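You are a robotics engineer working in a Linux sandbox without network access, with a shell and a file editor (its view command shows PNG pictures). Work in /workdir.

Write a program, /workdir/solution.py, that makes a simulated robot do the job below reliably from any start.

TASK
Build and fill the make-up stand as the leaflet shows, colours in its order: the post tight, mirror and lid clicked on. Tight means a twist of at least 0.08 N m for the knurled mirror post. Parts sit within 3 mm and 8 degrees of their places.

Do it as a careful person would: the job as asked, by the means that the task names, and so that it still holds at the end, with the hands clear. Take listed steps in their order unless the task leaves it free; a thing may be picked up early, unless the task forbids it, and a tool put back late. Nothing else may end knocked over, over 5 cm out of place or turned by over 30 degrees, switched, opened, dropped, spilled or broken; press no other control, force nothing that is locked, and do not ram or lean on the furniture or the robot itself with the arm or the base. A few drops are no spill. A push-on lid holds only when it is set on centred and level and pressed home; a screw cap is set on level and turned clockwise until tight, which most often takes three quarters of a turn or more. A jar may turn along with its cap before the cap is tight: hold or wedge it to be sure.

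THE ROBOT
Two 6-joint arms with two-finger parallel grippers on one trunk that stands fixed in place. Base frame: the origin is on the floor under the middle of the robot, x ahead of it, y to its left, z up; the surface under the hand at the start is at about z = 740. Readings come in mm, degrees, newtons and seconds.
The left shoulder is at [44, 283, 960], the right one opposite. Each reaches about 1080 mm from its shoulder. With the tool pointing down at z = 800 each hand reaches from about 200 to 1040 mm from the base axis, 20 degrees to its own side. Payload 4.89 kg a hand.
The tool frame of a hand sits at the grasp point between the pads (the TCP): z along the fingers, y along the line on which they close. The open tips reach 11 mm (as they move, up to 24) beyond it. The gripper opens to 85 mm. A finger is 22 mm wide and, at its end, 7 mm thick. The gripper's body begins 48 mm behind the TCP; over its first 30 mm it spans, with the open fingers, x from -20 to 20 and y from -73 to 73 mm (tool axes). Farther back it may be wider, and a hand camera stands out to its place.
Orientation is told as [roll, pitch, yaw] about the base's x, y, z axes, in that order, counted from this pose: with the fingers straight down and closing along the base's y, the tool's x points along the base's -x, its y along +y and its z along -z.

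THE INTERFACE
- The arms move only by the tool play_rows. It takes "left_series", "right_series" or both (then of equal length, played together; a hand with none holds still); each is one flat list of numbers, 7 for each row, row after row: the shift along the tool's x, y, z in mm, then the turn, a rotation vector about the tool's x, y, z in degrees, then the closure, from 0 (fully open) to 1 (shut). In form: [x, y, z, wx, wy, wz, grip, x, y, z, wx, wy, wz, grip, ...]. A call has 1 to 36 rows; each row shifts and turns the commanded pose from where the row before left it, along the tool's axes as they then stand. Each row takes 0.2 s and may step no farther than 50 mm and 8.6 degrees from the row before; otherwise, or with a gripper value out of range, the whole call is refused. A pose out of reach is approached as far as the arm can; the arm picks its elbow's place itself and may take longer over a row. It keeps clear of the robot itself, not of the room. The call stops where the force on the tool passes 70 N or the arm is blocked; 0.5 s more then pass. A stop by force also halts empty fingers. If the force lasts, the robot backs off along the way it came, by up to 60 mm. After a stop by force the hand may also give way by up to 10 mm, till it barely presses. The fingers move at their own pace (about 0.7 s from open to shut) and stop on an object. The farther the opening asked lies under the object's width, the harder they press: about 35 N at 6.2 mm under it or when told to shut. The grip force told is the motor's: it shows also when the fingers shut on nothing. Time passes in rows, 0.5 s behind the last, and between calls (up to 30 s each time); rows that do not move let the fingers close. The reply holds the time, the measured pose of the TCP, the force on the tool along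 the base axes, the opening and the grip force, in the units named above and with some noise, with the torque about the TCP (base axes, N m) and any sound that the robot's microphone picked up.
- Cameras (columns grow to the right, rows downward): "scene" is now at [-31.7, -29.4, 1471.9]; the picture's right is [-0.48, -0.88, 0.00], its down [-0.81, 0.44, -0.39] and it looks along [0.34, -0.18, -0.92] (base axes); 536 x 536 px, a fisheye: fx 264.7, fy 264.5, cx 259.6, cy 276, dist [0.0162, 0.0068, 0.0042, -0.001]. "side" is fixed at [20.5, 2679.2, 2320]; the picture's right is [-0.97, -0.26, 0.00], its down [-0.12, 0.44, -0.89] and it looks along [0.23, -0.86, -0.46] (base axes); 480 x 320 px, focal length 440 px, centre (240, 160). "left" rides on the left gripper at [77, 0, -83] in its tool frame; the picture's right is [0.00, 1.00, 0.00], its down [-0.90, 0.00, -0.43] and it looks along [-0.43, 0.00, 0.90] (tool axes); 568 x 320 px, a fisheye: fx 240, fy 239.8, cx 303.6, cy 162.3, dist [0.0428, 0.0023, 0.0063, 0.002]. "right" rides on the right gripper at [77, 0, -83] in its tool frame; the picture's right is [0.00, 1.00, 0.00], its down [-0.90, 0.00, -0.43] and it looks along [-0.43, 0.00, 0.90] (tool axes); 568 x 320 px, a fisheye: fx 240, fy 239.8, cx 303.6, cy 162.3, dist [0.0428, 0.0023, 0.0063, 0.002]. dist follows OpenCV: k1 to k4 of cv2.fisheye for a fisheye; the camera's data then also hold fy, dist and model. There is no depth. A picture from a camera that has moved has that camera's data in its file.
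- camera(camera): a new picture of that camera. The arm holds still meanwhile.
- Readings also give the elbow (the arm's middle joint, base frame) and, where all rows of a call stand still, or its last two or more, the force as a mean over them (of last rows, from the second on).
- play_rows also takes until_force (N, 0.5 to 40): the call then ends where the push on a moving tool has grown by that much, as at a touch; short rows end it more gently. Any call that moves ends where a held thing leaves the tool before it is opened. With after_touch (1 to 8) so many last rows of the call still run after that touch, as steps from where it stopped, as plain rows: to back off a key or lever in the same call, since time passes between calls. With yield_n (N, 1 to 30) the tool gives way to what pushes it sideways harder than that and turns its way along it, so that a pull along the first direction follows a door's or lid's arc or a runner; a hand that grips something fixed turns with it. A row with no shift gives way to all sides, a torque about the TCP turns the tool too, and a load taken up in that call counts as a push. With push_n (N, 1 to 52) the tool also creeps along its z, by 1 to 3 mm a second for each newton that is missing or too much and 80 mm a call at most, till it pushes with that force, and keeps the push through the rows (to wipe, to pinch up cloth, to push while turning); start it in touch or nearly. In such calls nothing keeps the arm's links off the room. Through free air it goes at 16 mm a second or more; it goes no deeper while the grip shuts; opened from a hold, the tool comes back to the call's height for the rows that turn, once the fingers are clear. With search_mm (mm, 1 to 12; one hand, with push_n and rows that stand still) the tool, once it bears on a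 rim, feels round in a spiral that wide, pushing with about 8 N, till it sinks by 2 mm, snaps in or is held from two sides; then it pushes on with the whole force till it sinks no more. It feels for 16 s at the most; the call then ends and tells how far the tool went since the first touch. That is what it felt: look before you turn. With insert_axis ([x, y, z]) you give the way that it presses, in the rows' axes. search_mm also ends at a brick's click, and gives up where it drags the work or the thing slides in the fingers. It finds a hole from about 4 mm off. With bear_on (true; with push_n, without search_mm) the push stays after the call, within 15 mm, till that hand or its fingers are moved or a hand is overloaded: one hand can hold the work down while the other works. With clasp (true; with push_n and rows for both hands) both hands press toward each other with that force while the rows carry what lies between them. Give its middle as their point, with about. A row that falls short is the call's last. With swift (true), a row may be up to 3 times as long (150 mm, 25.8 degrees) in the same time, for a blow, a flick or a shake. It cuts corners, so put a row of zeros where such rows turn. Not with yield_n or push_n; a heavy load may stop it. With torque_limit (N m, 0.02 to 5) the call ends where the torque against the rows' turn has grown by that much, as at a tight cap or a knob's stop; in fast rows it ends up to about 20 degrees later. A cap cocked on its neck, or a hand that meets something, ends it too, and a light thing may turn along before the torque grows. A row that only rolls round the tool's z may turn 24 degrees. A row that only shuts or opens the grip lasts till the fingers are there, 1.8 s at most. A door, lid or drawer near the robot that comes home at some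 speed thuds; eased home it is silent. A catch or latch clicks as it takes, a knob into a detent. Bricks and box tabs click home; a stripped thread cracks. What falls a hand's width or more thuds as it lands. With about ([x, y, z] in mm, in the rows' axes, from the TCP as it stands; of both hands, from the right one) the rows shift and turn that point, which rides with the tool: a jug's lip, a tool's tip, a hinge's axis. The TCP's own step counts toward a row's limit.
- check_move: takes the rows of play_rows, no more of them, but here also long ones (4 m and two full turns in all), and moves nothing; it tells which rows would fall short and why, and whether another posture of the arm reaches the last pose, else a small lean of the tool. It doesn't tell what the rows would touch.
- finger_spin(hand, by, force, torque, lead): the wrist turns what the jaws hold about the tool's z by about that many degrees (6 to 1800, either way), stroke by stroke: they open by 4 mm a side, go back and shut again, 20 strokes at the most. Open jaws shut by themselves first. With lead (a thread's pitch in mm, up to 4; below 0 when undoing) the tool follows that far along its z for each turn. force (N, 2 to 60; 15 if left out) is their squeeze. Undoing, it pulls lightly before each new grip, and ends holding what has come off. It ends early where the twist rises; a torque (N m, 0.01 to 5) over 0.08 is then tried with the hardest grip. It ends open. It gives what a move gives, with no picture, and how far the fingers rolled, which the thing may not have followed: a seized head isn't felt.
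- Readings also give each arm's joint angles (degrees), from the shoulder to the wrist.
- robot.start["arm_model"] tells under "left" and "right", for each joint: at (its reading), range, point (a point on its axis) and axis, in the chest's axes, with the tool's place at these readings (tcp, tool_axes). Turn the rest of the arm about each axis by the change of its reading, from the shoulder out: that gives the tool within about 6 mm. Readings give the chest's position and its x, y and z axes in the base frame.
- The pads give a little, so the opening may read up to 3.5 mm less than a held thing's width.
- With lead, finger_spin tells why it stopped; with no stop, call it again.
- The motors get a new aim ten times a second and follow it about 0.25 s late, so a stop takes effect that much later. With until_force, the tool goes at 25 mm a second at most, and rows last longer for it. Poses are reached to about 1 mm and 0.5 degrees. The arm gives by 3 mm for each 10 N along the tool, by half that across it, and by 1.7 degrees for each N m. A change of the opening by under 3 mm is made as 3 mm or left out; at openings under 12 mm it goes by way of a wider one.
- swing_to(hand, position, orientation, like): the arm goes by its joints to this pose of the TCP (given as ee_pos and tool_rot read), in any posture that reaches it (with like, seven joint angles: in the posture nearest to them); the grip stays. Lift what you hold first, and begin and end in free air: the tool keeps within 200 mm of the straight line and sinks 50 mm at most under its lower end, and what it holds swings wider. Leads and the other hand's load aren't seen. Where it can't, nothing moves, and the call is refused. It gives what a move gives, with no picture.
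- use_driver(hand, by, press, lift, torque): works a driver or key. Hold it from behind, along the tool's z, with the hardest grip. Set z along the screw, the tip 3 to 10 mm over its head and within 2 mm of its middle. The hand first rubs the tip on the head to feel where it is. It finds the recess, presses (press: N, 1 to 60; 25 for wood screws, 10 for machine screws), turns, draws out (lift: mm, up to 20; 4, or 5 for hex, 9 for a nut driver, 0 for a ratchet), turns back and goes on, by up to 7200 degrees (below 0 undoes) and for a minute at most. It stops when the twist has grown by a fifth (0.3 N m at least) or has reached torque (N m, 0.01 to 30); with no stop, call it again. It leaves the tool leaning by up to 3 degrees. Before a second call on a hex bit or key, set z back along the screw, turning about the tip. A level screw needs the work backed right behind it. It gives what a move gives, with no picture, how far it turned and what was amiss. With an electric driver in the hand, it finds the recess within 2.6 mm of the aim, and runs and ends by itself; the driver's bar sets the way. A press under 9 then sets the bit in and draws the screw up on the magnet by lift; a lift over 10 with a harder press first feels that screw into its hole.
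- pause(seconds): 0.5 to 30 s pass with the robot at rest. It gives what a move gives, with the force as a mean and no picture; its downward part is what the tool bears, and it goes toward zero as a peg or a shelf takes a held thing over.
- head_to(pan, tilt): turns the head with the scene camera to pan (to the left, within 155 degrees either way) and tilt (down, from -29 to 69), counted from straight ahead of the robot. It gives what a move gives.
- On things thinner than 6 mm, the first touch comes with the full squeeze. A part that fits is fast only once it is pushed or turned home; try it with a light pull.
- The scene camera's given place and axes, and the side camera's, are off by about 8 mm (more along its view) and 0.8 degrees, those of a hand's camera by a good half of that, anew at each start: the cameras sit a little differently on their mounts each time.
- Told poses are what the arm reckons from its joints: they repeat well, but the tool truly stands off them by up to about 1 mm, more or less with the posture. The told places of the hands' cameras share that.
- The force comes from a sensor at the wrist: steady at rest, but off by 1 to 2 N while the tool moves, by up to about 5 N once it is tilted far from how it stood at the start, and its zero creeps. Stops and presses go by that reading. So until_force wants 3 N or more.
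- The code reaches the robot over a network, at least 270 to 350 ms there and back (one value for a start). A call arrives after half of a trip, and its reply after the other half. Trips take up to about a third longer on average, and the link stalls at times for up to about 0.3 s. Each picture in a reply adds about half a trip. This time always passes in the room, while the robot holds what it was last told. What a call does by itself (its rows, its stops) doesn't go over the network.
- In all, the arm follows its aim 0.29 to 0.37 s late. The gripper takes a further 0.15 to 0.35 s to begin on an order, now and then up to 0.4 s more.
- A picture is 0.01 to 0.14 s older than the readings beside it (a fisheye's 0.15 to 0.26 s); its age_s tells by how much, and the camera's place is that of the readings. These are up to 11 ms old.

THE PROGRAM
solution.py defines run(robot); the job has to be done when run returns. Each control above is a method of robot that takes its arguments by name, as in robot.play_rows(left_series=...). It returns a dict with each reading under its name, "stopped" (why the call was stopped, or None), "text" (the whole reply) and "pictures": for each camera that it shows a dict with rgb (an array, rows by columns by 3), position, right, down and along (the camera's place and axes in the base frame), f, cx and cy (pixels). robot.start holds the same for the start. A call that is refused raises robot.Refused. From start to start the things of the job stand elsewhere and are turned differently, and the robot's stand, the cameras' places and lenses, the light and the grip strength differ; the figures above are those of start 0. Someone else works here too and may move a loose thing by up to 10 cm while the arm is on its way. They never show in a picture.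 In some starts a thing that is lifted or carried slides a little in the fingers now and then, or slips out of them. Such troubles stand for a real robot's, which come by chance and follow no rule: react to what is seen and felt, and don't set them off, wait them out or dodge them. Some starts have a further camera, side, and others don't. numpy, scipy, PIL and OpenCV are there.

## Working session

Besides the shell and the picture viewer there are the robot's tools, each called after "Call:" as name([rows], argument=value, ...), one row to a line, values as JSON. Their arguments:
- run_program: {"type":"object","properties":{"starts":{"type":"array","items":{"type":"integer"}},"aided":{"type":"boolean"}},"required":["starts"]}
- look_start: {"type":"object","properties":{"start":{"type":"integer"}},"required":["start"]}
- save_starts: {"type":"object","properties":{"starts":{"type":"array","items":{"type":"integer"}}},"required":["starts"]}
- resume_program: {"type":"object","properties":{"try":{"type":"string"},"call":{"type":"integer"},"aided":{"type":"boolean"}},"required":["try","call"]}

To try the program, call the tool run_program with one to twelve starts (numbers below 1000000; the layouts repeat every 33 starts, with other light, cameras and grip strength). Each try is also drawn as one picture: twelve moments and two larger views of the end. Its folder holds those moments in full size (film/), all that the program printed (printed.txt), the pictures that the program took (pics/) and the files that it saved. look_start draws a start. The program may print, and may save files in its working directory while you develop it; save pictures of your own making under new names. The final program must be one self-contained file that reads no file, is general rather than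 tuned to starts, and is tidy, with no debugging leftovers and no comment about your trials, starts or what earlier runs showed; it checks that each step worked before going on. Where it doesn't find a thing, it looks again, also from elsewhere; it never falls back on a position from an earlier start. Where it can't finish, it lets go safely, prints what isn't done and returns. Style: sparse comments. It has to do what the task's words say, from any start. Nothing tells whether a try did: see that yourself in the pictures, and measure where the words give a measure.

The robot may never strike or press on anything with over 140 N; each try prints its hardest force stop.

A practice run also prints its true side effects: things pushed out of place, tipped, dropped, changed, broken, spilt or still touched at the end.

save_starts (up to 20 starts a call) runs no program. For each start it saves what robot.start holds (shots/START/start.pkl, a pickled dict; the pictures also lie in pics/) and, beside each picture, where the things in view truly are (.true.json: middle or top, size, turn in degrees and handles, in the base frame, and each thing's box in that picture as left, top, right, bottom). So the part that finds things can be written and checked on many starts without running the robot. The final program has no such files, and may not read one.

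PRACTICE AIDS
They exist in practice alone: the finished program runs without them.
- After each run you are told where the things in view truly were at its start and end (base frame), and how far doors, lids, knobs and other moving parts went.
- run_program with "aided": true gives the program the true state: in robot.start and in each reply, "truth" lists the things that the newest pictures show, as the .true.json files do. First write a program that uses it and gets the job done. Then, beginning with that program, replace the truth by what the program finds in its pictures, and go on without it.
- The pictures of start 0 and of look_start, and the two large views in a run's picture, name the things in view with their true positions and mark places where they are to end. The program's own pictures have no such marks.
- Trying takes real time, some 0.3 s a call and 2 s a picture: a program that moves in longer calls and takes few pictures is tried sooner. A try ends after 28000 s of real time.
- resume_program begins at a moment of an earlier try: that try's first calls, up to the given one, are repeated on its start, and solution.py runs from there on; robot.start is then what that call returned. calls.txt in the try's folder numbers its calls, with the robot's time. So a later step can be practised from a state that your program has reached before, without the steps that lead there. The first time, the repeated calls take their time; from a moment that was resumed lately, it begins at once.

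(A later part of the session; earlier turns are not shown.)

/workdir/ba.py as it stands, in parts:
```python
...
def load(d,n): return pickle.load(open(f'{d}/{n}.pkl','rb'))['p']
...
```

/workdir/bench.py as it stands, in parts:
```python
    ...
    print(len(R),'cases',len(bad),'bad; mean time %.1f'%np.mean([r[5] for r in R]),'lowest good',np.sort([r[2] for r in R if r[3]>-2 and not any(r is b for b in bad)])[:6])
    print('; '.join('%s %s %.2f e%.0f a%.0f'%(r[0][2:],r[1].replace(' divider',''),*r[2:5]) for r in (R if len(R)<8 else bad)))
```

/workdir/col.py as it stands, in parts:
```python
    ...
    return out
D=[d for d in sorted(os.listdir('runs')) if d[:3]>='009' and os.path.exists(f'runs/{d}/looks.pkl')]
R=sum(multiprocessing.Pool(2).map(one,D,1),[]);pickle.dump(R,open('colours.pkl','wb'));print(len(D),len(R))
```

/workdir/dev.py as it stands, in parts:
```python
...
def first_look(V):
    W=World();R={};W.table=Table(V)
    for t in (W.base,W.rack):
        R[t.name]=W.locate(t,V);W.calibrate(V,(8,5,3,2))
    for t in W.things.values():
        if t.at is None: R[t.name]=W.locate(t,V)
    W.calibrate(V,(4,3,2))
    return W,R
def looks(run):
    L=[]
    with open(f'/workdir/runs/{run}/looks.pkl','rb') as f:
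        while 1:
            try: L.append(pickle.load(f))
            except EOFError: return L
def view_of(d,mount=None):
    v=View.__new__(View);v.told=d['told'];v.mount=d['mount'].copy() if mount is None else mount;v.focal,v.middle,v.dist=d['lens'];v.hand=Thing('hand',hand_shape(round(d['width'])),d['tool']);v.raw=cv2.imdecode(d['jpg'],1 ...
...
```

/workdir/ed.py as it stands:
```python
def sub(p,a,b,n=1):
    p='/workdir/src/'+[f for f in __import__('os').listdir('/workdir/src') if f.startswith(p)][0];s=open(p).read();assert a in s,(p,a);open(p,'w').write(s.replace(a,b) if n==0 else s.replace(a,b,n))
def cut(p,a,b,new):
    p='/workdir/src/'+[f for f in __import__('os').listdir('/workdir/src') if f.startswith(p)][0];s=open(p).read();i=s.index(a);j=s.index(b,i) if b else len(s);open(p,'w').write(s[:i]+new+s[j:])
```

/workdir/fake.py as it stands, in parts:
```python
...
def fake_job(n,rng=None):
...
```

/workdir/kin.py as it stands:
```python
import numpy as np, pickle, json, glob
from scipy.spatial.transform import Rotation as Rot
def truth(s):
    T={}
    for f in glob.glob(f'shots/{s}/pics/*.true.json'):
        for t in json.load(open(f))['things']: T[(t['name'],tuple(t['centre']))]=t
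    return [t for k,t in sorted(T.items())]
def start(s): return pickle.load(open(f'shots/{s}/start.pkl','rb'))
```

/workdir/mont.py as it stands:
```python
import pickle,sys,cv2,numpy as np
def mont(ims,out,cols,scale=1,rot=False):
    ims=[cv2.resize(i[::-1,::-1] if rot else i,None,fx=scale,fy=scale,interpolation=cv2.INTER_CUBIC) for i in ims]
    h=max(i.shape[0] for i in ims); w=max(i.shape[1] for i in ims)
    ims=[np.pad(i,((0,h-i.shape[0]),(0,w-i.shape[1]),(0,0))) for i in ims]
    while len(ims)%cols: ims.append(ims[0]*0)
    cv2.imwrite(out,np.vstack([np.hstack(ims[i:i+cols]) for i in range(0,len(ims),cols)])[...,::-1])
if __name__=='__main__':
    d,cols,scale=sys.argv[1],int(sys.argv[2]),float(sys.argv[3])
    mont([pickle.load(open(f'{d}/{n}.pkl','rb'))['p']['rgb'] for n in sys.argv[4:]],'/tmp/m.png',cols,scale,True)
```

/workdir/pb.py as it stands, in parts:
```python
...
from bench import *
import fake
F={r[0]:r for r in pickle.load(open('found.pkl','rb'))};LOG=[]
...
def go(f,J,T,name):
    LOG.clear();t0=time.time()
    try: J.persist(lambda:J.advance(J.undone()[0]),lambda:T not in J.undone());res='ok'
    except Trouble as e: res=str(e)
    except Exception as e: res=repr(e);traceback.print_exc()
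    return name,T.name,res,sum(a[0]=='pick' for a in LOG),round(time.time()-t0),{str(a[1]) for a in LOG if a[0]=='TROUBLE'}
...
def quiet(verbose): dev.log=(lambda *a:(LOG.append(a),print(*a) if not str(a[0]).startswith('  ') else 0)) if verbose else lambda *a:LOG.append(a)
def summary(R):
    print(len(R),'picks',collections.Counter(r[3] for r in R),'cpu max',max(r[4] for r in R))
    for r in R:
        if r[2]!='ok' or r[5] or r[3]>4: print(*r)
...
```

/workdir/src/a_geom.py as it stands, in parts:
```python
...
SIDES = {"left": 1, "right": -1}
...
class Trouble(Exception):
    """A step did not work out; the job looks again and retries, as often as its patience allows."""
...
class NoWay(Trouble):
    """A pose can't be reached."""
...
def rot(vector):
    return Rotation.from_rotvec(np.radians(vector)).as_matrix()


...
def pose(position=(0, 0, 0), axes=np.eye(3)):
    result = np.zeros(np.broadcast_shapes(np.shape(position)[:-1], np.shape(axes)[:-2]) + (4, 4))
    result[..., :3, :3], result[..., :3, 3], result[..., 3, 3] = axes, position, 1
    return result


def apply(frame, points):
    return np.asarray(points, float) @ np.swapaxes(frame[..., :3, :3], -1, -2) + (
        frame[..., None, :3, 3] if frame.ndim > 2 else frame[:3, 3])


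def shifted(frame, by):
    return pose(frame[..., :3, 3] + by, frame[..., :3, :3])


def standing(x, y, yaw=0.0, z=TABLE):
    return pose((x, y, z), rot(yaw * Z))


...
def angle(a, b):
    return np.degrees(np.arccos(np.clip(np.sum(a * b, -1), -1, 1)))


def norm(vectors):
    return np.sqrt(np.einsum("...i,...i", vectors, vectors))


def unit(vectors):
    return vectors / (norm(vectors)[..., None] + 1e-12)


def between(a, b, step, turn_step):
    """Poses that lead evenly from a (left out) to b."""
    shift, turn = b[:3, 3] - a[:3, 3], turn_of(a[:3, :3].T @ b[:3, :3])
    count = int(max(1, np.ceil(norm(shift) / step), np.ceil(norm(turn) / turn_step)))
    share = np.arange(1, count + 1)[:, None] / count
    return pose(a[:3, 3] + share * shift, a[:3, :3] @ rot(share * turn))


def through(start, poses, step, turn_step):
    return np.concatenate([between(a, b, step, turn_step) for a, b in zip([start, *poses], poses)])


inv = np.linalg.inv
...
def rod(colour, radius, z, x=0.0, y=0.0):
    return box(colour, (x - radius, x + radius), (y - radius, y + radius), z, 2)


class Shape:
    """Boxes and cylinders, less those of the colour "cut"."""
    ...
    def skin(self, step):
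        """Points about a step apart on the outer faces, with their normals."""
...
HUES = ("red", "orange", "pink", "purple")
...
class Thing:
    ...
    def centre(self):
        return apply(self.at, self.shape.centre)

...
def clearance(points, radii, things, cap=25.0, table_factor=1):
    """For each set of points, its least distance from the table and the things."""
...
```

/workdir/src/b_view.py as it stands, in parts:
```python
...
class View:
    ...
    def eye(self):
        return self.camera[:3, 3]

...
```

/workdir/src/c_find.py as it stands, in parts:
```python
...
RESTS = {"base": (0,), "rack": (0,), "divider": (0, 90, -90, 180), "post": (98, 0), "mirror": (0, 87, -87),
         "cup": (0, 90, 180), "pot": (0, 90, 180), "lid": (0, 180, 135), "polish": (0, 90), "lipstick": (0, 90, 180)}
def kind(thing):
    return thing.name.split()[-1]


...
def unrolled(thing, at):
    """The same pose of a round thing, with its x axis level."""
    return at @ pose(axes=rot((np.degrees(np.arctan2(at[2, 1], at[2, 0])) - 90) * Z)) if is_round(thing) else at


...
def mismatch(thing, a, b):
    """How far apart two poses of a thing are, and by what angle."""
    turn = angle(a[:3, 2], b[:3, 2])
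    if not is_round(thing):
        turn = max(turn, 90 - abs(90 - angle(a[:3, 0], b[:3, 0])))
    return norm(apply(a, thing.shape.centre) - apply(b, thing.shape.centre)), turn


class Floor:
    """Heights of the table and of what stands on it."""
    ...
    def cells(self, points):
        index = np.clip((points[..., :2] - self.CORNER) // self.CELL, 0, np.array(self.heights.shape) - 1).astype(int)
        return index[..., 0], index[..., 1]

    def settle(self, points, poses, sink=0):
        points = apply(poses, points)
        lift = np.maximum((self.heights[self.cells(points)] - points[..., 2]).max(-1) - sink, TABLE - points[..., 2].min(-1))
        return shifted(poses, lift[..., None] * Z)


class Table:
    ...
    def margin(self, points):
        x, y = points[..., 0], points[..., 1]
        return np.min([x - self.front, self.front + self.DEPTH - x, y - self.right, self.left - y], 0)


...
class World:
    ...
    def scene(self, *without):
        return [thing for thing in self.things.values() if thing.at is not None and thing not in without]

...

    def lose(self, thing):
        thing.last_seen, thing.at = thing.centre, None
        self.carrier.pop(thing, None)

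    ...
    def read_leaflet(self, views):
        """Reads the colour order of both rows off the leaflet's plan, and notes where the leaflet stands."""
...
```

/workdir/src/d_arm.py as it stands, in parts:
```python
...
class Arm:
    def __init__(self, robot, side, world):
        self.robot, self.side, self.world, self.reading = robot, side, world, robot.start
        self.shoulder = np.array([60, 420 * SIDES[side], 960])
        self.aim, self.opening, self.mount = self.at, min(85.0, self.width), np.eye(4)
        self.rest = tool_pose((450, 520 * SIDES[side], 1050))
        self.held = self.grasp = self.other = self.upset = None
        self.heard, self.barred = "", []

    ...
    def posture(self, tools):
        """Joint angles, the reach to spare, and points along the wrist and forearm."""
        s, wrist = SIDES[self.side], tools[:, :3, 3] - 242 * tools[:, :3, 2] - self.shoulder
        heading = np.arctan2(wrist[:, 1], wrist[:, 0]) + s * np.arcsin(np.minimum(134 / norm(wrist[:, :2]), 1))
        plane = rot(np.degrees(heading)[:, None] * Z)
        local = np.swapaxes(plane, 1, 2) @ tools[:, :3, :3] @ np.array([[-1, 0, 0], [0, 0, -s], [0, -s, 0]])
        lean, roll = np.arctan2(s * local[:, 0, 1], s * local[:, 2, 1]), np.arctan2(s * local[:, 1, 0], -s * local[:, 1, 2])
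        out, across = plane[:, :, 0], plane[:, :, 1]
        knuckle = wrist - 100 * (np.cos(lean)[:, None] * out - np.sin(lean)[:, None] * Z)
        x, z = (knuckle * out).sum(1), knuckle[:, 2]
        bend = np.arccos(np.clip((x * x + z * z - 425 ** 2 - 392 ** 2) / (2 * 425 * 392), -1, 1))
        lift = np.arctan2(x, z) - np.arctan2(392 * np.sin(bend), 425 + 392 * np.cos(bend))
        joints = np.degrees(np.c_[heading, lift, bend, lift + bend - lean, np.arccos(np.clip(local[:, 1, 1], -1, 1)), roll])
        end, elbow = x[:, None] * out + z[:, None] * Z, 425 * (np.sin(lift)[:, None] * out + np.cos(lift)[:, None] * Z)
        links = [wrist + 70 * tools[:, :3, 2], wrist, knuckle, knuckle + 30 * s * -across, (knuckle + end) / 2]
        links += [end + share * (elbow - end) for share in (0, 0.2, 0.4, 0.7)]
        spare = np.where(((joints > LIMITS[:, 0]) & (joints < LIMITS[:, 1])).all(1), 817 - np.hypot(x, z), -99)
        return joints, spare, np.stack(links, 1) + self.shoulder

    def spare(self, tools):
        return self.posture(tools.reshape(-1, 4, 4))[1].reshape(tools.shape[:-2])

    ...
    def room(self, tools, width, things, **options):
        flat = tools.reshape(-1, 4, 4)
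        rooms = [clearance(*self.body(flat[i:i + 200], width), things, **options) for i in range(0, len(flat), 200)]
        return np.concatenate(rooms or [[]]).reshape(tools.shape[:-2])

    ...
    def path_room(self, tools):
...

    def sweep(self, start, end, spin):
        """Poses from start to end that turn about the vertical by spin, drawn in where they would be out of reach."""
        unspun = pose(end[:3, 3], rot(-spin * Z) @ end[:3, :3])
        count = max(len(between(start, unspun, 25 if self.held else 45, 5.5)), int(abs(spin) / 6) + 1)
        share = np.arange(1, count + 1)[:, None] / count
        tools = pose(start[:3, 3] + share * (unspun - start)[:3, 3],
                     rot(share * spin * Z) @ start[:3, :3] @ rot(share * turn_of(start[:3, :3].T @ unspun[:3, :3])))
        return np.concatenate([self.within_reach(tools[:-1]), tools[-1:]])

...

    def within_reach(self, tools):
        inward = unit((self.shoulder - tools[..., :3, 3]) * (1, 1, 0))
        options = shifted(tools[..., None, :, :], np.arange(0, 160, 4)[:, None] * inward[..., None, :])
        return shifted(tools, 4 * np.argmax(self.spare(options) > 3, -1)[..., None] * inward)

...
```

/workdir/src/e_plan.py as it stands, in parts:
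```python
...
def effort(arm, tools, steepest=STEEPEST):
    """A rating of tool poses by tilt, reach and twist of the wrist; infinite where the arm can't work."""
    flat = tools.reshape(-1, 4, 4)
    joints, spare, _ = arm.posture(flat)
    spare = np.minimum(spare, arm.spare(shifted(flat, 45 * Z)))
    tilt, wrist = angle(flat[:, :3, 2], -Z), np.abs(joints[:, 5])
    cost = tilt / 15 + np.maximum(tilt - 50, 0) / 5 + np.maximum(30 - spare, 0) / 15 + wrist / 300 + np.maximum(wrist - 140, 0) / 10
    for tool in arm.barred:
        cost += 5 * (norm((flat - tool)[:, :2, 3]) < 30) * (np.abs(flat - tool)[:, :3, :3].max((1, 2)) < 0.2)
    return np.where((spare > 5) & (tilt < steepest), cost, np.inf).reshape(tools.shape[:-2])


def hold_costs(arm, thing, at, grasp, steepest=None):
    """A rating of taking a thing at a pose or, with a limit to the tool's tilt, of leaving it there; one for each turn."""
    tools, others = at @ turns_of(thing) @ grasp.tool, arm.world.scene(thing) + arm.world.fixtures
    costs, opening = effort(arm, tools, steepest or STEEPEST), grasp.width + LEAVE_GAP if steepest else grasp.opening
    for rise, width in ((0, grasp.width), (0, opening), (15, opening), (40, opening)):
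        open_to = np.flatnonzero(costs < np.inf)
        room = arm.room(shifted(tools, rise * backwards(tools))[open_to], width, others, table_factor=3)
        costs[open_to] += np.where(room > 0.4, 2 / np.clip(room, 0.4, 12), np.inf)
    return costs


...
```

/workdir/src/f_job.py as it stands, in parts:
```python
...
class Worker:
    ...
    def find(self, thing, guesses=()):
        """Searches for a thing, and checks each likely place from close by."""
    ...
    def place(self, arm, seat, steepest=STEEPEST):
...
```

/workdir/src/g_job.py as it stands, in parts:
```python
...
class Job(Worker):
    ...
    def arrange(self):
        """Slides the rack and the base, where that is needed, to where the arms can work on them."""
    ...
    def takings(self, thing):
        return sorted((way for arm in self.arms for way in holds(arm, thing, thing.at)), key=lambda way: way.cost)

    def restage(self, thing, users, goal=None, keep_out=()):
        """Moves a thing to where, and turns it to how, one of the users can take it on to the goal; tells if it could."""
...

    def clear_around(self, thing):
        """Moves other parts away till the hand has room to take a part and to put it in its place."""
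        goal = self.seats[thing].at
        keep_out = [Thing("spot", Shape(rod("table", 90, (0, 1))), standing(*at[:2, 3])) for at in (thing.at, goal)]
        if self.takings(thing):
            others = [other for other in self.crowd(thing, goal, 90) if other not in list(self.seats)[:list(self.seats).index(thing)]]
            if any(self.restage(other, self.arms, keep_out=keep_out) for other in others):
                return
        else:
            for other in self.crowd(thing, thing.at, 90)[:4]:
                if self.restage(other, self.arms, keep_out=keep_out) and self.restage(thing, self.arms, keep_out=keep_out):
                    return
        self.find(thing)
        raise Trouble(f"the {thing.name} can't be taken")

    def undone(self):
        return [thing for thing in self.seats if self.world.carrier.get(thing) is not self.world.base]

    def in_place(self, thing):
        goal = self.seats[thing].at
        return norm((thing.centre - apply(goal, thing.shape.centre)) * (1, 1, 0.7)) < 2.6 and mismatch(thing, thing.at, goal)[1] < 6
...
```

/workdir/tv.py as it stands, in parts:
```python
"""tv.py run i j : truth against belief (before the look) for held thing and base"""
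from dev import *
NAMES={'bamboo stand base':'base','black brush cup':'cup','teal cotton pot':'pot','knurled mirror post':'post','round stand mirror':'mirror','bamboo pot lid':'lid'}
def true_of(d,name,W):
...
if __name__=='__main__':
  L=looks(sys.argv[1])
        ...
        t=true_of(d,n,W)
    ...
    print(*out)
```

```bash
cd /workdir && export OMP_NUM_THREADS=1; sed -i 's/J.find=lambda \*a:0;/J.find=lambda t,*a:setattr(t,"at",t.taken_from) if t.at is None else 0;/' fake.py; time timeout 570 python pb.py
```

```text
112 picks Counter({1: 75, 2: 31, 3: 3, 4: 2, 8: 1}) cpu max 25
49:30 second short divider AttributeError("'int' object has no attribute 'eye'") 1 6 set()
49:34 second short divider AttributeError("'int' object has no attribute 'eye'") 1 7 set()
35:40 first short divider AttributeError("'int' object has no attribute 'eye'") 1 5 set()
100:24 first short divider AttributeError("'int' object has no attribute 'eye'") 1 6 set()
100:174 mirror AttributeError("'int' object has no attribute 'eye'") 1 4 set()
101:28 first short divider AttributeError("'int' object has no attribute 'eye'") 1 6 set()
101:39 first short divider AttributeError("'int' object has no attribute 'eye'") 1 5 set()
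101:51 second short divider AttributeError("'int' object has no attribute 'eye'") 1 5 set()
101:69 third short divider AttributeError("'int' object has no attribute 'eye'") 1 5 set()
101:76 third short divider AttributeError("'int' object has no attribute 'eye'") 1 5 set()
103:88 mirror the mirror can't be taken 1 10 {"the mirror can't be taken"}
104:15 long divider AttributeError("'int' object has no attribute 'eye'") 1 6 set()
104:112 cup the right arm finds no clear way 8 5 {'the right arm finds no clear way'}
106:154 second short divider AttributeError("'int' object has no attribute 'eye'") 1 5 set()
107:15 long divider AttributeError("'int' object has no attribute 'eye'") 1 5 set()
107:33 first short divider AttributeError("'int' object has no attribute 'eye'") 1 6 set()
107:41 first short divider AttributeError("'int' object has no attribute 'eye'") 1 6 set()
107:67 second short divider AttributeError("'int' object has no attribute 'eye'") 1 5 set()
108:15 long divider AttributeError("'int' object has no attribute 'eye'") 4 12 set()
108:44 mirror AttributeError("'int' object has no attribute 'eye'") 1 3 set()Traceback (most recent call last):
  File "/workdir/pb.py", line 18, in go
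    try: J.persist(lambda:J.advance(J.undone()[0]),lambda:T not in J.undone());res='ok'
         ~~~~~~~~~^^^^^^^^^^^^^^^^^^^^^^^^^^^^^^^^^^^^^^^^^^^^^^^^^^^^^^^^^^^^
  File "<string>", line 2082, in persist
  File "/workdir/pb.py", line 18, in <lambda>
    try: J.persist(lambda:J.advance(J.undone()[0]),lambda:T not in J.undone());res='ok'
                          ~~~~~~~~~^^^^^^^^^^^^^^^
  File "<string>", line 2049, in advance
  File "<string>", line 2067, in prepare
  File "<string>", line 1962, in restage
  File "<string>", line 1657, in hand_over
  File "<string>", line 525, in fit
  File "<string>", line 466, in match_edges
AttributeError: 'int' object has no attribute 'eye'
Traceback (most recent call last):
  File "/workdir/pb.py", line 18, in go
    try: J.persist(lambda:J.advance(J.undone()[0]),lambda:T not in J.undone());res='ok'
         ~~~~~~~~~^^^^^^^^^^^^^^^^^^^^^^^^^^^^^^^^^^^^^^^^^^^^^^^^^^^^^^^^^^^^
  File "<string>", line 2082, in persist
  File "/workdir/pb.py", line 18, in <lambda>
    try: J.persist(lambda:J.advance(J.undone()[0]),lambda:T not in J.undone());res='ok'
                          ~~~~~~~~~^^^^^^^^^^^^^^^
  File "<string>", line 2049, in advance
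  File "<string>", line 2067, in prepare
  File "<string>", line 1962, in restage
  File "<string>", line 1657, in hand_over
  File "<string>", line 525, in fit
  File "<string>", line 466, in match_edges
AttributeError: 'int' object has no attribute 'eye'
Traceback (most recent call last):
  File "/workdir/pb.py", line 18, in go
    try: J.persist(lambda:J.advance(J.undone()[0]),lambda:T not in J.undone());res='ok'
         ~~~~~~~~~^^^^^^^^^^^^^^^^^^^^^^^^^^^^^^^^^^^^^^^^^^^^^^^^^^^^^^^^^^^^
  File "<string>", line 2082, in persist
  File "/workdir/pb.py", line 18, in <lambda>
    try: J.persist(lambda:J.advance(J.undone()[0]),lambda:T not in J.undone());res='ok'
                          ~~~~~~~~~^^^^^^^^^^^^^^^
  File "<string>", line 2049, in advance
  File "<string>", line 2067, in prepare
  File "<string>", line 1962, in restage
  File "<string>", line 1657, in hand_over
  File "<string>", line 525, in fit
  File "<string>", line 466, in match_edges
AttributeError: 'int' object has no attribute 'eye'
Traceback (most recent call last):
  File "/workdir/pb.py", line 18, in go
    try: J.persist(lambda:J.advance(J.undone()[0]),lambda:T not in J.undone());res='ok'
         ~~~~~~~~~^^^^^^^^^^^^^^^^^^^^^^^^^^^^^^^^^^^^^^^^^^^^^^^^^^^^^^^^^^^^
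  File "<string>", line 2082, in persist
  File "/workdir/pb.py", line 18, in <lambda>
    try: J.persist(lambda:J.advance(J.undone()[0]),lambda:T not in J.undone());res='ok'
                          ~~~~~~~~~^^^^^^^^^^^^^^^
  File "<string>", line 2049, in advance
  File "<string>", line 2067, in prepare
  File "<string>", line 1962, in restage
  File "<string>", line 1657, in hand_over
  File "<string>", line 525, in fit
  File "<string>", line 466, in match_edges
AttributeError: 'int' object has no attribute 'eye'
Traceback (most recent call last):
  File "/workdir/pb.py", line 18, in go
    try: J.persist(lambda:J.advance(J.undone()[0]),lambda:T not in J.undone());res='ok'
         ~~~~~~~~~^^^^^^^^^^^^^^^^^^^^^^^^^^^^^^^^^^^^^^^^^^^^^^^^^^^^^^^^^^^^
  File "<string>", line 2082, in persist
  File "/workdir/pb.py", line 18, in <lambda>
    try: J.persist(lambda:J.advance(J.undone()[0]),lambda:T not in J.undone());res='ok'
                          ~~~~~~~~~^^^^^^^^^^^^^^^
  File "<string>", line 2049, in advance
  File "<string>", line 2067, in prepare
  File "<string>", line 1962, in restage
  File "<string>", line 1657, in hand_over
  File "<string>", line 525, in fit
  File "<string>", line 466, in match_edges
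AttributeError: 'int' object has no attribute 'eye'
Traceback (most recent call last):
  File "/workdir/pb.py", line 18, in go
    try: J.persist(lambda:J.advance(J.undone()[0]),lambda:T not in J.undone());res='ok'
         ~~~~~~~~~^^^^^^^^^^^^^^^^^^^^^^^^^^^^^^^^^^^^^^^^^^^^^^^^^^^^^^^^^^^^
  File "<string>", line 2082, in persist
  File "/workdir/pb.py", line 18, in <lambda>
    try: J.persist(lambda:J.advance(J.undone()[0]),lambda:T not in J.undone());res='ok'
                          ~~~~~~~~~^^^^^^^^^^^^^^^
  File "<string>", line 2049, in advance
  File "<string>", line 2067, in prepare
  File "<string>", line 1962, in restage
  File "<string>", line 1657, in hand_over
  File "<string>", line 525, in fit
  File "<string>", line 466, in match_edges
AttributeError: 'int' object has no attribute 'eye'
Traceback (most recent call last):
  File "/workdir/pb.py", line 18, in go
    try: J.persist(lambda:J.advance(J.undone()[0]),lambda:T not in J.undone());res='ok'
         ~~~~~~~~~^^^^^^^^^^^^^^^^^^^^^^^^^^^^^^^^^^^^^^^^^^^^^^^^^^^^^^^^^^^^
  File "<string>", line 2082, in persist
  File "/workdir/pb.py", line 18, in <lambda>
    try: J.persist(lambda:J.advance(J.undone()[0]),lambda:T not in J.undone());res='ok'
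                          ~~~~~~~~~^^^^^^^^^^^^^^^
  File "<string>", line 2049, in advance
  File "<string>", line 2067, in prepare
  File "<string>", line 1962, in restage
  File "<string>", line 1657, in hand_over
  File "<string>", line 525, in fit
  File "<string>", line 466, in match_edges
AttributeError: 'int' object has no attribute 'eye'
Traceback (most recent call last):
  File "/workdir/pb.py", line 18, in go
    try: J.persist(lambda:J.advance(J.undone()[0]),lambda:T not in J.undone());res='ok'
         ~~~~~~~~~^^^^^^^^^^^^^^^^^^^^^^^^^^^^^^^^^^^^^^^^^^^^^^^^^^^^^^^^^^^^
  File "<string>", line 2082, in persist
  File "/workdir/pb.py", line 18, in <lambda>
    try: J.persist(lambda:J.advance(J.undone()[0]),lambda:T not in J.undone());res='ok'
                          ~~~~~~~~~^^^^^^^^^^^^^^^
  File "<string>", line 2049, in advance
  File "<string>", line 2067, in prepare
  File "<string>", line 1962, in restage
  File "<string>", line 1657, in hand_over
  File "<string>", line 525, in fit
  File "<string>", line 466, in match_edges
AttributeError: 'int' object has no attribute 'eye'
Traceback (most recent call last):
  File "/workdir/pb.py", line 18, in go
    try: J.persist(lambda:J.advance(J.undone()[0]),lambda:T not in J.undone());res='ok'
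         ~~~~~~~~~^^^^^^^^^^^^^^^^^^^^^^^^^^^^^^^^^^^^^^^^^^^^^^^^^^^^^^^^^^^^
  File "<string>", line 2082, in persist
  File "/workdir/pb.py", line 18, in <lambda>
    try: J.persist(lambda:J.advance(J.undone()[0]),lambda:T not in J.undone());res='ok'
                          ~~~~~~~~~^^^^^^^^^^^^^^^
  File "<string>", line 2049, in advance
  File "<string>", line 2067, in prepare
  File "<string>", line 1962, in restage
  File "<string>", line 1657, in hand_over
  File "<string>", line 525, in fit
  File "<string>", line 466, in match_edges
AttributeError: 'int' object has no attribute 'eye'
Traceback (most recent call last):
  File "/workdir/pb.py", line 18, in go
    try: J.persist(lambda:J.advance(J.undone()[0]),lambda:T not in J.undone());res='ok'
         ~~~~~~~~~^^^^^^^^^^^^^^^^^^^^^^^^^^^^^^^^^^^^^^^^^^^^^^^^^^^^^^^^^^^^
  File "<string>", line 2082, in persist
  File "/workdir/pb.py", line 18, in <lambda>
    try: J.persist(lambda:J.advance(J.undone()[0]),lambda:T not in J.undone());res='ok'
                          ~~~~~~~~~^^^^^^^^^^^^^^^
  File "<string>", line 2049, in advance
  File "<string>", line 2067, in prepare
  File "<string>", line 1962, in restage
  File "<string>", line 1657, in hand_over
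  File "<string>", line 525, in fit
  File "<string>", line 466, in match_edges
AttributeError: 'int' object has no attribute 'eye'
Traceback (most recent call last):
  File "/workdir/pb.py", line 18, in go
    try: J.persist(lambda:J.advance(J.undone()[0]),lambda:T not in J.undone());res='ok'
         ~~~~~~~~~^^^^^^^^^^^^^^^^^^^^^^^^^^^^^^^^^^^^^^^^^^^^^^^^^^^^^^^^^^^^
  File "<string>", line 2082, in persist
  File "/workdir/pb.py", line 18, in <lambda>
    try: J.persist(lambda:J.advance(J.undone()[0]),lambda:T not in J.undone());res='ok'
                          ~~~~~~~~~^^^^^^^^^^^^^^^
  File "<string>", line 2049, in advance
  File "<string>", line 2067, in prepare
  File "<string>", line 1962, in restage
  File "<string>", line 1657, in hand_over
  File "<string>", line 525, in fit
  File "<string>", line 466, in match_edges
AttributeError: 'int' object has no attribute 'eye'
Traceback (most recent call last):
  File "/workdir/pb.py", line 18, in go
    try: J.persist(lambda:J.advance(J.undone()[0]),lambda:T not in J.undone());res='ok'
         ~~~~~~~~~^^^^^^^^^^^^^^^^^^^^^^^^^^^^^^^^^^^^^^^^^^^^^^^^^^^^^^^^^^^^
  File "<string>", line 2082, in persist
  File "/workdir/pb.py", line 18, in <lambda>
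    try: J.persist(lambda:J.advance(J.undone()[0]),lambda:T not in J.undone());res='ok'
                          ~~~~~~~~~^^^^^^^^^^^^^^^
  File "<string>", line 2049, in advance
  File "<string>", line 2067, in prepare
  File "<string>", line 1962, in restage
  File "<string>", line 1657, in hand_over
  File "<string>", line 525, in fit
  File "<string>", line 466, in match_edges
AttributeError: 'int' object has no attribute 'eye'
Traceback (most recent call last):
  File "/workdir/pb.py", line 18, in go
    try: J.persist(lambda:J.advance(J.undone()[0]),lambda:T not in J.undone());res='ok'
         ~~~~~~~~~^^^^^^^^^^^^^^^^^^^^^^^^^^^^^^^^^^^^^^^^^^^^^^^^^^^^^^^^^^^^
  File "<string>", line 2082, in persist
  File "/workdir/pb.py", line 18, in <lambda>
    try: J.persist(lambda:J.advance(J.undone()[0]),lambda:T not in J.undone());res='ok'
                          ~~~~~~~~~^^^^^^^^^^^^^^^
  File "<string>", line 2049, in advance
  File "<string>", line 2067, in prepare
  File "<string>", line 1962, in restage
  File "<string>", line 1657, in hand_over
  File "<string>", line 525, in fit
  File "<string>", line 466, in match_edges
AttributeError: 'int' object has no attribute 'eye'
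Traceback (most recent call last):
  File "/workdir/pb.py", line 18, in go
    try: J.persist(lambda:J.advance(J.undone()[0]),lambda:T not in J.undone());res='ok'
         ~~~~~~~~~^^^^^^^^^^^^^^^^^^^^^^^^^^^^^^^^^^^^^^^^^^^^^^^^^^^^^^^^^^^^
  File "<string>", line 2082, in persist
  File "/workdir/pb.py", line 18, in <lambda>
    try: J.persist(lambda:J.advance(J.undone()[0]),lambda:T not in J.undone());res='ok'
                          ~~~~~~~~~^^^^^^^^^^^^^^^
  File "<string>", line 2049, in advance
  File "<string>", line 2067, in prepare
  File "<string>", line 1962, in restage
  File "<string>", line 1657, in hand_over
  File "<string>", line 525, in fit
  File "<string>", line 466, in match_edges
AttributeError: 'int' object has no attribute 'eye'
Traceback (most recent call last):
  File "/workdir/pb.py", line 18, in go
    try: J.persist(lambda:J.advance(J.undone()[0]),lambda:T not in J.undone());res='ok'
         ~~~~~~~~~^^^^^^^^^^^^^^^^^^^^^^^^^^^^^^^^^^^^^^^^^^^^^^^^^^^^^^^^^^^^
  File "<string>", line 2082, in persist
  File "/workdir/pb.py", line 18, in <lambda>
    try: J.persist(lambda:J.advance(J.undone()[0]),lambda:T not in J.undone());res='ok'
                          ~~~~~~~~~^^^^^^^^^^^^^^^
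  File "<string>", line 2049, in advance
  File "<string>", line 2067, in prepare
  File "<string>", line 1962, in restage
  File "<string>", line 1657, in hand_over
  File "<string>", line 525, in fit
  File "<string>", line 466, in match_edges
AttributeError: 'int' object has no attribute 'eye'
Traceback (most recent call last):
  File "/workdir/pb.py", line 18, in go
    try: J.persist(lambda:J.advance(J.undone()[0]),lambda:T not in J.undone());res='ok'
         ~~~~~~~~~^^^^^^^^^^^^^^^^^^^^^^^^^^^^^^^^^^^^^^^^^^^^^^^^^^^^^^^^^^^^
  File "<string>", line 2082, in persist
  File "/workdir/pb.py", line 18, in <lambda>
    try: J.persist(lambda:J.advance(J.undone()[0]),lambda:T not in J.undone());res='ok'
                          ~~~~~~~~~^^^^^^^^^^^^^^^
  File "<string>", line 2049, in advance
  File "<string>", line 2067, in prepare
  File "<string>", line 1962, in restage
  File "<string>", line 1657, in hand_over
  File "<string>", line 525, in fit
  File "<string>", line 466, in match_edges
AttributeError: 'int' object has no attribute 'eye'
Traceback (most recent call last):
  File "/workdir/pb.py", line 18, in go
    try: J.persist(lambda:J.advance(J.undone()[0]),lambda:T not in J.undone());res='ok'
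         ~~~~~~~~~^^^^^^^^^^^^^^^^^^^^^^^^^^^^^^^^^^^^^^^^^^^^^^^^^^^^^^^^^^^^
  File "<string>", line 2082, in persist
  File "/workdir/pb.py", line 18, in <lambda>
    try: J.persist(lambda:J.advance(J.undone()[0]),lambda:T not in J.undone());res='ok'
                          ~~~~~~~~~^^^^^^^^^^^^^^^
  File "<string>", line 2049, in advance
  File "<string>", line 2067, in prepare
  File "<string>", line 1962, in restage
  File "<string>", line 1657, in hand_over
  File "<string>", line 525, in fit
  File "<string>", line 466, in match_edges
AttributeError: 'int' object has no attribute 'eye'
Traceback (most recent call last):
  File "/workdir/pb.py", line 18, in go
    try: J.persist(lambda:J.advance(J.undone()[0]),lambda:T not in J.undone());res='ok'
         ~~~~~~~~~^^^^^^^^^^^^^^^^^^^^^^^^^^^^^^^^^^^^^^^^^^^^^^^^^^^^^^^^^^^^
  File "<string>", line 2082, in persist
  File "/workdir/pb.py", line 18, in <lambda>
    try: J.persist(lambda:J.advance(J.undone()[0]),lambda:T not in J.undone());res='ok'
                          ~~~~~~~~~^^^^^^^^^^^^^^^
  File "<string>", line 2049, in advance
  File "<string>", line 2067, in prepare
  File "<string>", line 1962, in restage
  File "<string>", line 1657, in hand_over
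  File "<string>", line 525, in fit
  File "<string>", line 466, in match_edges
AttributeError: 'int' object has no attribute 'eye'

real	3m31.936s
user	6m52.771s
sys	0m2.568s
```

```bash
cd /workdir && sed -i 's/;traceback.print_exc()$/+str(traceback.extract_tb(e.__traceback__)[-1][1:3])/; s/^import fake$/import fake\ndev.fit=dev.support=lambda *a:0/' pb.py && cat > rb.py <<'E'
"""rb.py [v] from to | ids: random drop poses on the stand-in"""
from pb import *
import os
def arranged(n):
    p=f'/tmp/arr{n}.pkl'
    f,J=fake.fake_job(n)
    if not os.path.exists(p):
        J.arrange();pickle.dump({k:t.at for k,t in J.world.things.items()},open(p,'wb'));f,J=fake.fake_job(n)
    for k,a in pickle.load(open(p,'rb')).items(): J.world.things[k].at=a
    J.arranged=True;return f,J
def make(i):
    f,J=arranged(i%33);W=J.world;g=np.random.default_rng(i);parts=list(J.seats);k=g.integers(len(parts));T=parts[k]
    for t in parts[:k]: t.at=J.seats[t].at;W.carrier[t]=W.base
    W.carrier.pop(T,None);a,b=T.centre,J.seats[T].at[:3,3];O=W.scene(T);fl=Floor(O);sk=T.shape.skin(2)[0]
    while 1:
        p=a+(b-a)*np.clip(g.uniform(0,1.4),0,1)+g.normal(0,g.choice((20,60,120)),3);R=RESTS[kind(T)]
        ax=rot(g.uniform(0,360)*Z)@rot((g.choice([t for t in R if 45<abs(t)<140]) if g.random()<.8 else g.choice(R))*X)
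        at=fl.settle(sk,pose(p-ax@T.shape.centre,ax)[None])[0];P=apply(at,sk);c=apply(at,T.shape.centre)
        if W.table.margin(P).min()<0 or clearance(P[None]+Z,0*sk[:,0],W.fixtures)[0]<.5: continue
        touch=P[P[:,2]-fl.heights[fl.cells(P)]<1.5]
        if P[:,2].min()>772 or norm(touch[:,:2].mean(0)-c[:2])>T.shape.size*(.6 if kind(T) in('post','mirror','polish','lid') and P[:,2].min()<741 else .3): continue
        if P[:,2].min()<741 and g.random()<.5:
            d=np.r_[unit(g.normal(size=2)),0]
            for s in range(0,150,2):
                if clearance((P+d*(s+2)+Z)[None],0*sk[:,0],O+W.fixtures,table_factor=9)[0]<.3:
                    if W.table.margin(P+d*s).min()>0: at=shifted(at,d*s)
                    break
        T.at=unrolled(T,at);return f,J,T
def rand(i):
    f,J,T=make(i);d=(apply(inv(J.world.base.at),T.centre).round().tolist(),round(T.centre[0]),round(angle(T.at[:3,2],Z)));return go(f,J,T,(i,)+d)
if __name__=='__main__':
    A=sys.argv[1:];verbose='v' in A;quiet(verbose);A=[a for a in A if a!='v']
    S=range(*map(int,A[0].split('-'))) if '-' in A[0] else list(map(int,A))
    summary(list(map(rand,S)) if verbose else multiprocessing.Pool(2).map(rand,S,1))
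E
export OMP_NUM_THREADS=1; python pb.py v 104:112 2>&1 | head -5; (time python rb.py 0-330) > /tmp/rb.txt 2>&1; cut -c1-170 /tmp/rb.txt
```

```text
pick cup right 11.3 tilt 61 yaw -78 [662.74 315.77 769.38]
TROUBLE the right arm finds no clear way
pick cup right 16.3 tilt 61 yaw -78 [662.74 315.77 769.38]
TROUBLE the right arm finds no clear way
pick cup right 21.3 tilt 61 yaw -78 [662.74 315.77 769.38]
Still running in the background as job /tmp/bash_jobs.1000/48f085fae1d1 (pid 8323).
```

```bash
cut -c1-150 /tmp/rb.txt | sed "s/{.*can't be taken.*//"
```

```text
OUT OF REACH right [ 637.5  -154.02  840.5 ]
330 picks Counter({1: 145, 2: 111, 3: 37, 0: 15, 4: 12, 8: 5, 30: 2, 9: 2, 16: 1}) cpu max 150
(7, [330.0, -144.0, 10.0], 865, 90) purple lipstick the right arm finds no clear way 8 2 {'the right arm finds no clear way'}
(26, [24.0, -285.0, 10.0], 1059, 90) orange lipstick the orange lipstick can't be taken 0 11 
(27, [-149.0, 46.0, 22.0], 983, 90) long divider the long divider can't be taken 0 7 
(31, [298.0, -286.0, 14.0], 1074, 90) red polish the red polish can't be taken 0 9 
(35, [147.0, -139.0, 2.0], 934, 90) first short divider the first short divider can't be taken 1 9 
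(39, [50.0, -104.0, 10.0], 826, 90) purple lipstick the left arm finds no clear way 8 4 {'the left arm finds no clear way'}
(44, [-31.0, 97.0, 36.0], 886, 0) pink polish ok 4 12 {'the left arm finds no clear way'}
(55, [-64.0, 95.0, 10.0], 914, 90) purple lipstick the purple lipstick can't be taken 30 110 
(56, [37.0, -173.0, 24.0], 659, 90) cup the right arm finds no clear way 9 6 {'the right arm finds no clear way'}
(57, [-154.0, 257.0, 2.0], 1042, 90) first short divider the first short divider can't be taken 0 6 
(58, [72.0, 5.0, 45.0], 879, 135) lid the lid can't be taken 0 15 
(69, [-190.0, -45.0, 2.0], 1001, 90) long divider the long divider can't be taken 2 9 
(77, [119.0, 288.0, 15.0], 1074, 0) first short divider the first short divider can't be taken 0 6 
(93, [-46.0, 42.0, 50.0], 893, 0) purple lipstick ok 4 16 {'the left arm finds no clear way'}
(96, [-85.0, -235.0, 10.0], 1055, 90) orange lipstick the orange lipstick can't be taken 0 10 
(100, [11.0, -112.0, 10.0], 774, 90) red lipstick the left arm finds no clear way 8 4 {'the left arm finds no clear way'}
(109, [50.0, 14.0, 38.0], 826, 90) red polish ok 2 9 {'the left arm finds no clear way'}
(110, [102.0, 110.0, 14.0], 896, 90) orange polish ok 4 26 {'the right arm finds no clear way'}
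(120, [-71.0, 66.0, 26.0], 846, 87) mirror the mirror can't be taken 8 19 
(163, [225.0, 68.0, 24.0], 959, 90) pot ok 2 6 {'the left arm finds no clear way'}
(166, [281.0, -33.0, 10.0], 1041, 90) pink lipstick the pink lipstick can't be taken 0 11 
(199, [243.0, -11.0, 24.0], 1022, 90) pot ok 3 5 {'the right arm finds no clear way'}
(204, [145.0, 90.0, 14.0], 978, 90) purple polish the purple polish can't be taken 0 25 
(216, [190.0, -182.0, 10.0], 1038, 90) purple lipstick the purple lipstick can't be taken 0 13 
(218, [-72.0, -66.0, 44.0], 684, 90) red polish the right arm finds no clear way 9 10 {'the right arm finds no clear way'}
(224, [-17.0, -204.0, 10.0], 988, 90) orange lipstick the orange lipstick can't be taken 0 20 
(228, [-134.0, -204.0, 14.0], 1052, 90) pink polish the pink polish can't be taken 0 10 
(233, [77.0, -159.0, 2.0], 960, 90) first short divider the first short divider can't be taken 1 8 
(246, [22.0, 80.0, 50.0], 870, 0) purple polish the purple polish can't be taken 30 150 
(277, [-238.0, 324.0, 2.0], 1037, 90) first short divider the first short divider can't be taken 0 5 
(280, [-317.0, -66.0, 24.0], 735, 90) cup the left arm finds no clear way 8 1 {'the left arm finds no clear way'}
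(281, [-16.0, -17.0, 42.0], 843, 180) lid the lid can't be taken 16 30 
(294, [-53.0, -147.0, 2.0], 963, 90) first short divider the first short divider can't be taken 0 5 
(317, [70.0, -59.0, 32.0], 679, 90) third short divider ok 2 6 {'the left arm finds no clear way'}
(320, [87.0, 68.0, 28.0], 900, 87) mirror the mirror can't be taken 0 5 

real	23m53.490s
user	47m6.674s
sys	0m1.751s
```

```bash
cd /workdir && export OMP_NUM_THREADS=1; python - <<'E' 2>&1 | cut -c1-220
from rb import *
quiet(False)
orig=Arm.route
def route(self,target):
    try: return orig(self,target)
    except NoWay:
        j,s,_=self.posture(np.array([self.aim,target]));print('  ',self.side,self.held and self.held.name,self.aim[:3,3].round(),target[:3,3].round(),j.round(),s.round(),self.path_room(np.array([self.aim,target]+[shifted(target,z*Z) for z in (30,60,120)])),self.spare(shifted(target,np.array([30,60,120,200])[:,None]*Z)).round(),sep=' ');raise KeyError
Arm.route=route
np.set_printoptions(linewidth=300)
for i in (7,39,56,100,218,280,44,163,317): print(i,end='');rand(i)
E
```

```text
7   right None [ 657. -242. 1006.] [ 840. -376.  797.] [[   4.   18.   89.  107.   90.    4.]
 [   5.   60.   87.  194.  133. -148.]] [233. 224.] [25. 25. 25. 25. 25.] [229. 232. 235. 229.]
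39   left None [ 607.  222. 1090.] [791. -90. 797.] [[  -7.   10.   86.   97.   90.    7.]
 [ -37.   70.   62.  179.  133. -148.]] [221. 115.] [25.   13.17 19.5  25.   25.  ] [119. 122. 124. 119.]
56   right None [631. -97. 811.] [ 450. -520. 1050.] [[  31.   51.  112.  213.  128. -153.]
 [ -34.  -14.  116.  102.   90.  -34.]] [359. 383.] [ 3.56 25.   25.   25.   25.  ] [360. 335. 285. 216.]
100   left None [ 607.  222. 1090.] [738. -22. 797.] [[  -7.   10.   86.   97.   90.    7.]
 [ -33.   61.   85.  199.  125. -157.]] [221. 215.] [25. 25. 25. 25. 25.] [220. 224. 227. 222.]
218   right None [642. 335. 813.] [ 450. -520. 1050.] [[  52.   74.   52.  180.  121. -159.]
 [ -34.  -14.  116.  102.   90.  -34.]] [ 82. 383.] [ 9.46 25.   25.   25.   25.  ] [360. 335. 285. 216.]
280   left None [ 607.  222. 1090.] [706. 196. 813.] [[  -7.   10.   86.   97.   90.    7.]
 [ -22.   52.  105.  204.  133. -147.]] [221. 322.] [25. 25. 25. 25. 25.] [327. 330. 331. 321.]
44   left pink polish [887.  11. 836.] [ 905. -196.  835.] [[  -7.   67.   42.  112.   45.   94.]
 [ -31.   83.   18.  145.  102. -168.]] [55. 10.] [ 5.81  8.   25.   25.   25.  ] [ 11.  10.   5. -99.]
163   left pot [956. 178. 798.] [957. 170. 806.] [[   2.   74.   28.  101.   57. -119.]
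 [   6.   71.   50.  136.   31.  108.]] [25. 77.] [24.19 18.62 25.   25.   25.  ] [79. 80. 77. 66.]
317   left third short divider [672.  57. 807.] [ 670. -120.  786.] [[ -26.   41.  100.  165.  109.   36.]
 [ -42.   63.   83.  198.  125. -156.]] [292. 205.] [14.76  8.   15.08 25.   25.  ] [211. 215. 219. 216.]
```

```bash
cd /workdir && python - <<'E'
from ed import *
cut('d_','    def sweep(self','    def within_reach','''    def sweep(self, start, end):
        """Poses from start to end in which the wrist's joints turn evenly, drawn in where they would be out of reach."""
        ends = self.posture(np.array([start, end]))[0]
        count = max(len(between(start, end, 25 if self.held else 45, 5.5)), int(np.abs(np.diff(ends[:, 4:], axis=0)).max() / 7) + 1)
        share = np.arange(1, count + 1)[:, None] / count
        heading, lift, bend, pitch, tilt, roll = (ends[0] + share * (ends[1] - ends[0])).T[..., None]
        wrist = rot((lift + bend - pitch) * Y) @ rot(SIDES[self.side] * tilt * X) @ rot(roll * Y) @ self.flange.T
        for _ in range(3):
            tools = self.within_reach(pose(start[:3, 3] + share * (end - start)[:3, 3], rot(heading * Z) @ wrist))
            heading = self.posture(tools)[0][:, :1]
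        return np.concatenate([tools[:-1], end[None]])

    def route(self, target):
        """The lowest clear way to a pose: up, across and down."""
        start = self.aim
        ends = self.path_room(np.array([start, target]))
        for margin, rise in itertools.product((12, 4), (None, 0, 15, 30, 50, 75, 100, 140, 190)):
            corners = np.array([start, target])
            if rise is not None:
                corners = self.within_reach(shifted(corners, (corners[:, 2, 3].max() + rise - corners[:, 2, 3, None]) * Z))
            up, down = (between(a, b, 22, 8)[:None if norm((a - b)[:3, 3]) > 0.1 else 0]
                        for a, b in ((start, corners[0]), (corners[1], target)))
            tools = np.concatenate([up, self.sweep(*corners), down])
            if self.spare(tools[1:]).min(initial=9) > 1:
                dense = through(start, tools, 14, 8)
                need = np.min([np.full(len(dense), margin)] + [
                    room - 1.5 + 0.3 * np.maximum(norm((dense - end)[:, :2, 3]) - 5, 0)
                    for room, end in zip(ends, (start, target))], 0)
                if (self.path_room(dense) >= need).all():
                    return tools
        raise NoWay(f"the {self.side} arm finds no clear way")

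''')
sub('d_','@ np.array([[-1, 0, 0], [0, 0, -s], [0, -s, 0]])','@ self.flange')
sub('d_','''        self.aim, self.opening, self.mount''','''        self.flange = np.array([-X, -SIDES[side] * Z, -SIDES[side] * Y])
        self.aim, self.opening, self.mount''')
sub('d_','''        flat = tools.reshape(-1, 4, 4)
        rooms =''','''        flat = tools.reshape(-1, 4, 4)
        rooms =''')
cut('e_','    for tool in arm.barred:','def hold_costs','''    failures = sum((norm((flat - tool)[:, :2, 3]) < 30) & (np.abs(flat - tool)[:, :3, :3].max((1, 2)) < 0.2) for tool in arm.barred)
    return np.where((spare > 5) & (tilt < steepest) & (failures < 3), cost + 5 * failures, np.inf).reshape(tools.shape[:-2])


''')
cut('g_','    def clear_around','    def undone','''    def clear_around(self, thing):
        """Moves other parts away till the hand has room to take a part and to put it in its place."""
        goal, earlier = self.seats[thing].at, list(self.seats)[:list(self.seats).index(thing)]
        keep_out = [Thing("spot", Shape(rod("table", 90, (0, 1))), standing(*at[:2, 3])) for at in (thing.at, goal)]
        if self.takings(thing):
            others = [other for other in self.crowd(thing, goal, 90) if other not in earlier]
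            if any(self.restage(other, self.arms, keep_out=keep_out) for other in others):
                return
        else:
            crowd = self.crowd(thing, thing.at, 90)[:4]
            for count in range(1, len(crowd) + 1):
                with self.world.without(crowd[:count]):
                    helps = self.takings(thing)
                if helps and all(self.restage(other, self.arms, keep_out=keep_out) for other in crowd[:count]) and (
                        self.restage(thing, self.arms, keep_out=keep_out)):
                    return
        self.find(thing)
        raise Trouble(f"the {thing.name} can't be taken")

''')
sub('c_','''    def lose(self''','''    @contextlib.contextmanager
    def without(self, things):
        """Thinks some things away for a while."""
        poses = [thing.at for thing in things]
        for thing in things:
            thing.at = None
        yield
        for thing, at in zip(things, poses):
            thing.at = at

    def lose(self''')
E
sed -i 's/J.find=lambda t,\*a:setattr(t,"at",t.taken_from) if t.at is None else 0;/J.find=lambda t,*a:setattr(t,"at",t.taken_from) if t.at is None else 0;J.review_carriers=J.review_parts=lambda *a:0;/' fake.py
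export OMP_NUM_THREADS=1; time python rb.py 7 39 56 100 218 280 44 163 317 55 246 93 109 110 199 2>&1 | cut -c1-170
```

```text
15 picks Counter({2: 6, 1: 4, 4: 3, 0: 2}) cpu max 70
(44, [-31.0, 97.0, 36.0], 886, 0) pink polish ok 4 15 {'the left arm finds no clear way'}
(55, [-64.0, 95.0, 10.0], 914, 90) purple lipstick the purple lipstick can't be taken 0 64 {"the purple lipstick can't be taken"}
(246, [22.0, 80.0, 50.0], 870, 0) purple polish the purple polish can't be taken 0 70 {"the purple polish can't be taken"}
(93, [-46.0, 42.0, 50.0], 893, 0) purple lipstick ok 4 20 {'the left arm finds no clear way'}
(109, [50.0, 14.0, 38.0], 826, 90) red polish ok 2 9 {'the left arm finds no clear way'}
(110, [102.0, 110.0, 14.0], 896, 90) orange polish ok 4 28 {'the right arm finds no clear way'}
real	2m10.712s
user	3m57.651s
sys	0m0.465s
```

```bash
cd /workdir && cat ih3.py; cat > sv.py <<'E'
"""survey check on the first eight looks of all runs, against the truth or the run's later belief"""
from tv import *
import dev,os,multiprocessing
dev.log=lambda *a:0
def one(dn):
    with open(f'runs/{dn}/looks.pkl','rb') as f: L=[pickle.load(f) for _ in range(9)]
    M={s:np.eye(4) for s in SIDES};V=[view_of(d,M[d['side']]) for d in L[:8]];t0=time.time();W,R=first_look(V);bad=[]
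    try: o=W.read_leaflet(V);assert all(v==HUES for v in o.values())
    except Exception as e: bad.append(repr(e))
    for n,r in R.items():
        T=W.things[n];t=true_of({'truth':L[0].get('truth')},n,W);old=L[8]['things'][n]
        e=norm(T.centre-t['centre']) if t and T.at is not None else mismatch(T,T.at,old)[0] if old is not None and T.at is not None else -1
        if r<.55 or e>4 or e<0: bad.append('%s %.2f e%.0f'%(n,r,e))
    return dn,round(time.time()-t0),round(min(R.values()),2),bad
seen={}
for d in sorted(os.listdir('runs')):
    if d[:3]>='009' and os.path.exists(f'runs/{d}/looks.pkl') and d[:3] not in('011','016','017','018','020'): seen.setdefault(d[4:],d)
for r in multiprocessing.Pool(2).imap(one,[d for d in seen.values() if d[:3]>=(sys.argv[1:] or ['0'])[0]]): print(*r)
E
export OMP_NUM_THREADS=1; time python sv.py 2>&1 | tail -30 | cut -c1-200
```

```text
"""final offsets in the tool frame of placing: true, and as seen right after release"""
from tv import *
import dev,re
dev.log=lambda *a:0
S=collections.defaultdict(list)
for run in sys.argv[1:]:
  for dn in sorted(glob.glob(f'runs/{run}*')):
    L=looks(dn[5:]);low={};seen={};i=None
    vec=lambda l:np.array(l[l.index('[')+1:l.index(']')].split(),float)
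    for l in open(dn+'/log.txt'):
        if l.startswith('  look'): i=int(l.split()[1])
        if l.startswith('  lowered'): low[i]=vec(l)
        if l.startswith('  seated'): seen.setdefault(i,vec(l))
    for i,d in enumerate(L[:-1]):
        if not d['held'] or i not in low or i+1 not in seen or not d['truth']: continue
        n=d['held'][0];e=L[i+1];W=world_of(e);T=W.things[n]
        if kind(T) not in ('lipstick','polish'): continue
        t,b=true_of(e,n,W),true_of(e,'base',W)
        if not t or not b: continue
        A=d['tool'][:3,:3];A=np.c_[unit(A[:,0]*(1,1,0)),A[:,1]]
        B=standing(*b['centre'][:2],yaw_of(W.base.at));seat=apply(B,(COLUMNS[HUES.index(n.split()[0])],ROWS[kind(T)],0))
        S[kind(T)].append(np.r_[(np.array(t['centre'])-seat)@A,T.at[:3,:3]@seen[i+1]@A if 0 else B[:3,:3]@seen[i+1]@A,low[i][:2]])
for k,e in S.items(): print(k,len(e),'true seen lowered\n',np.mean(e,0).round(2),'\n',np.std(e,0).round(2), np.std(np.array(e)[:,:2]-np.array(e)[:,2:4],0))
print(np.array(S['lipstick']).round(1))
009_start0 39 0.71 []
009_start13 39 0.54 ['base 0.54 e0']
009_start4 31 0.74 []
012_start33 31 0.64 []
012_start45 31 0.7 []
012_start46 32 0.6 []
013_start35 30 0.61 []
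013_start36 30 0.5 ['base 0.50 e0', 'purple polish 0.53 e1']
013_start39 29 0.62 []
013_start43 30 0.68 []
013_start49 29 0.74 []
019_start100 29 0.48 ['pot 0.48 e3']
019_start101 27 0.61 []
019_start102 28 0.61 []
019_start103 28 0.7 []
019_start104 29 0.69 []
019_start105 28 0.64 []
019_start106 28 0.65 []
019_start107 29 0.57 []
019_start108 29 0.71 []
019_start109 27 0.67 []
real	5m29.205s
user	10m26.612s
sys	0m1.511s
```

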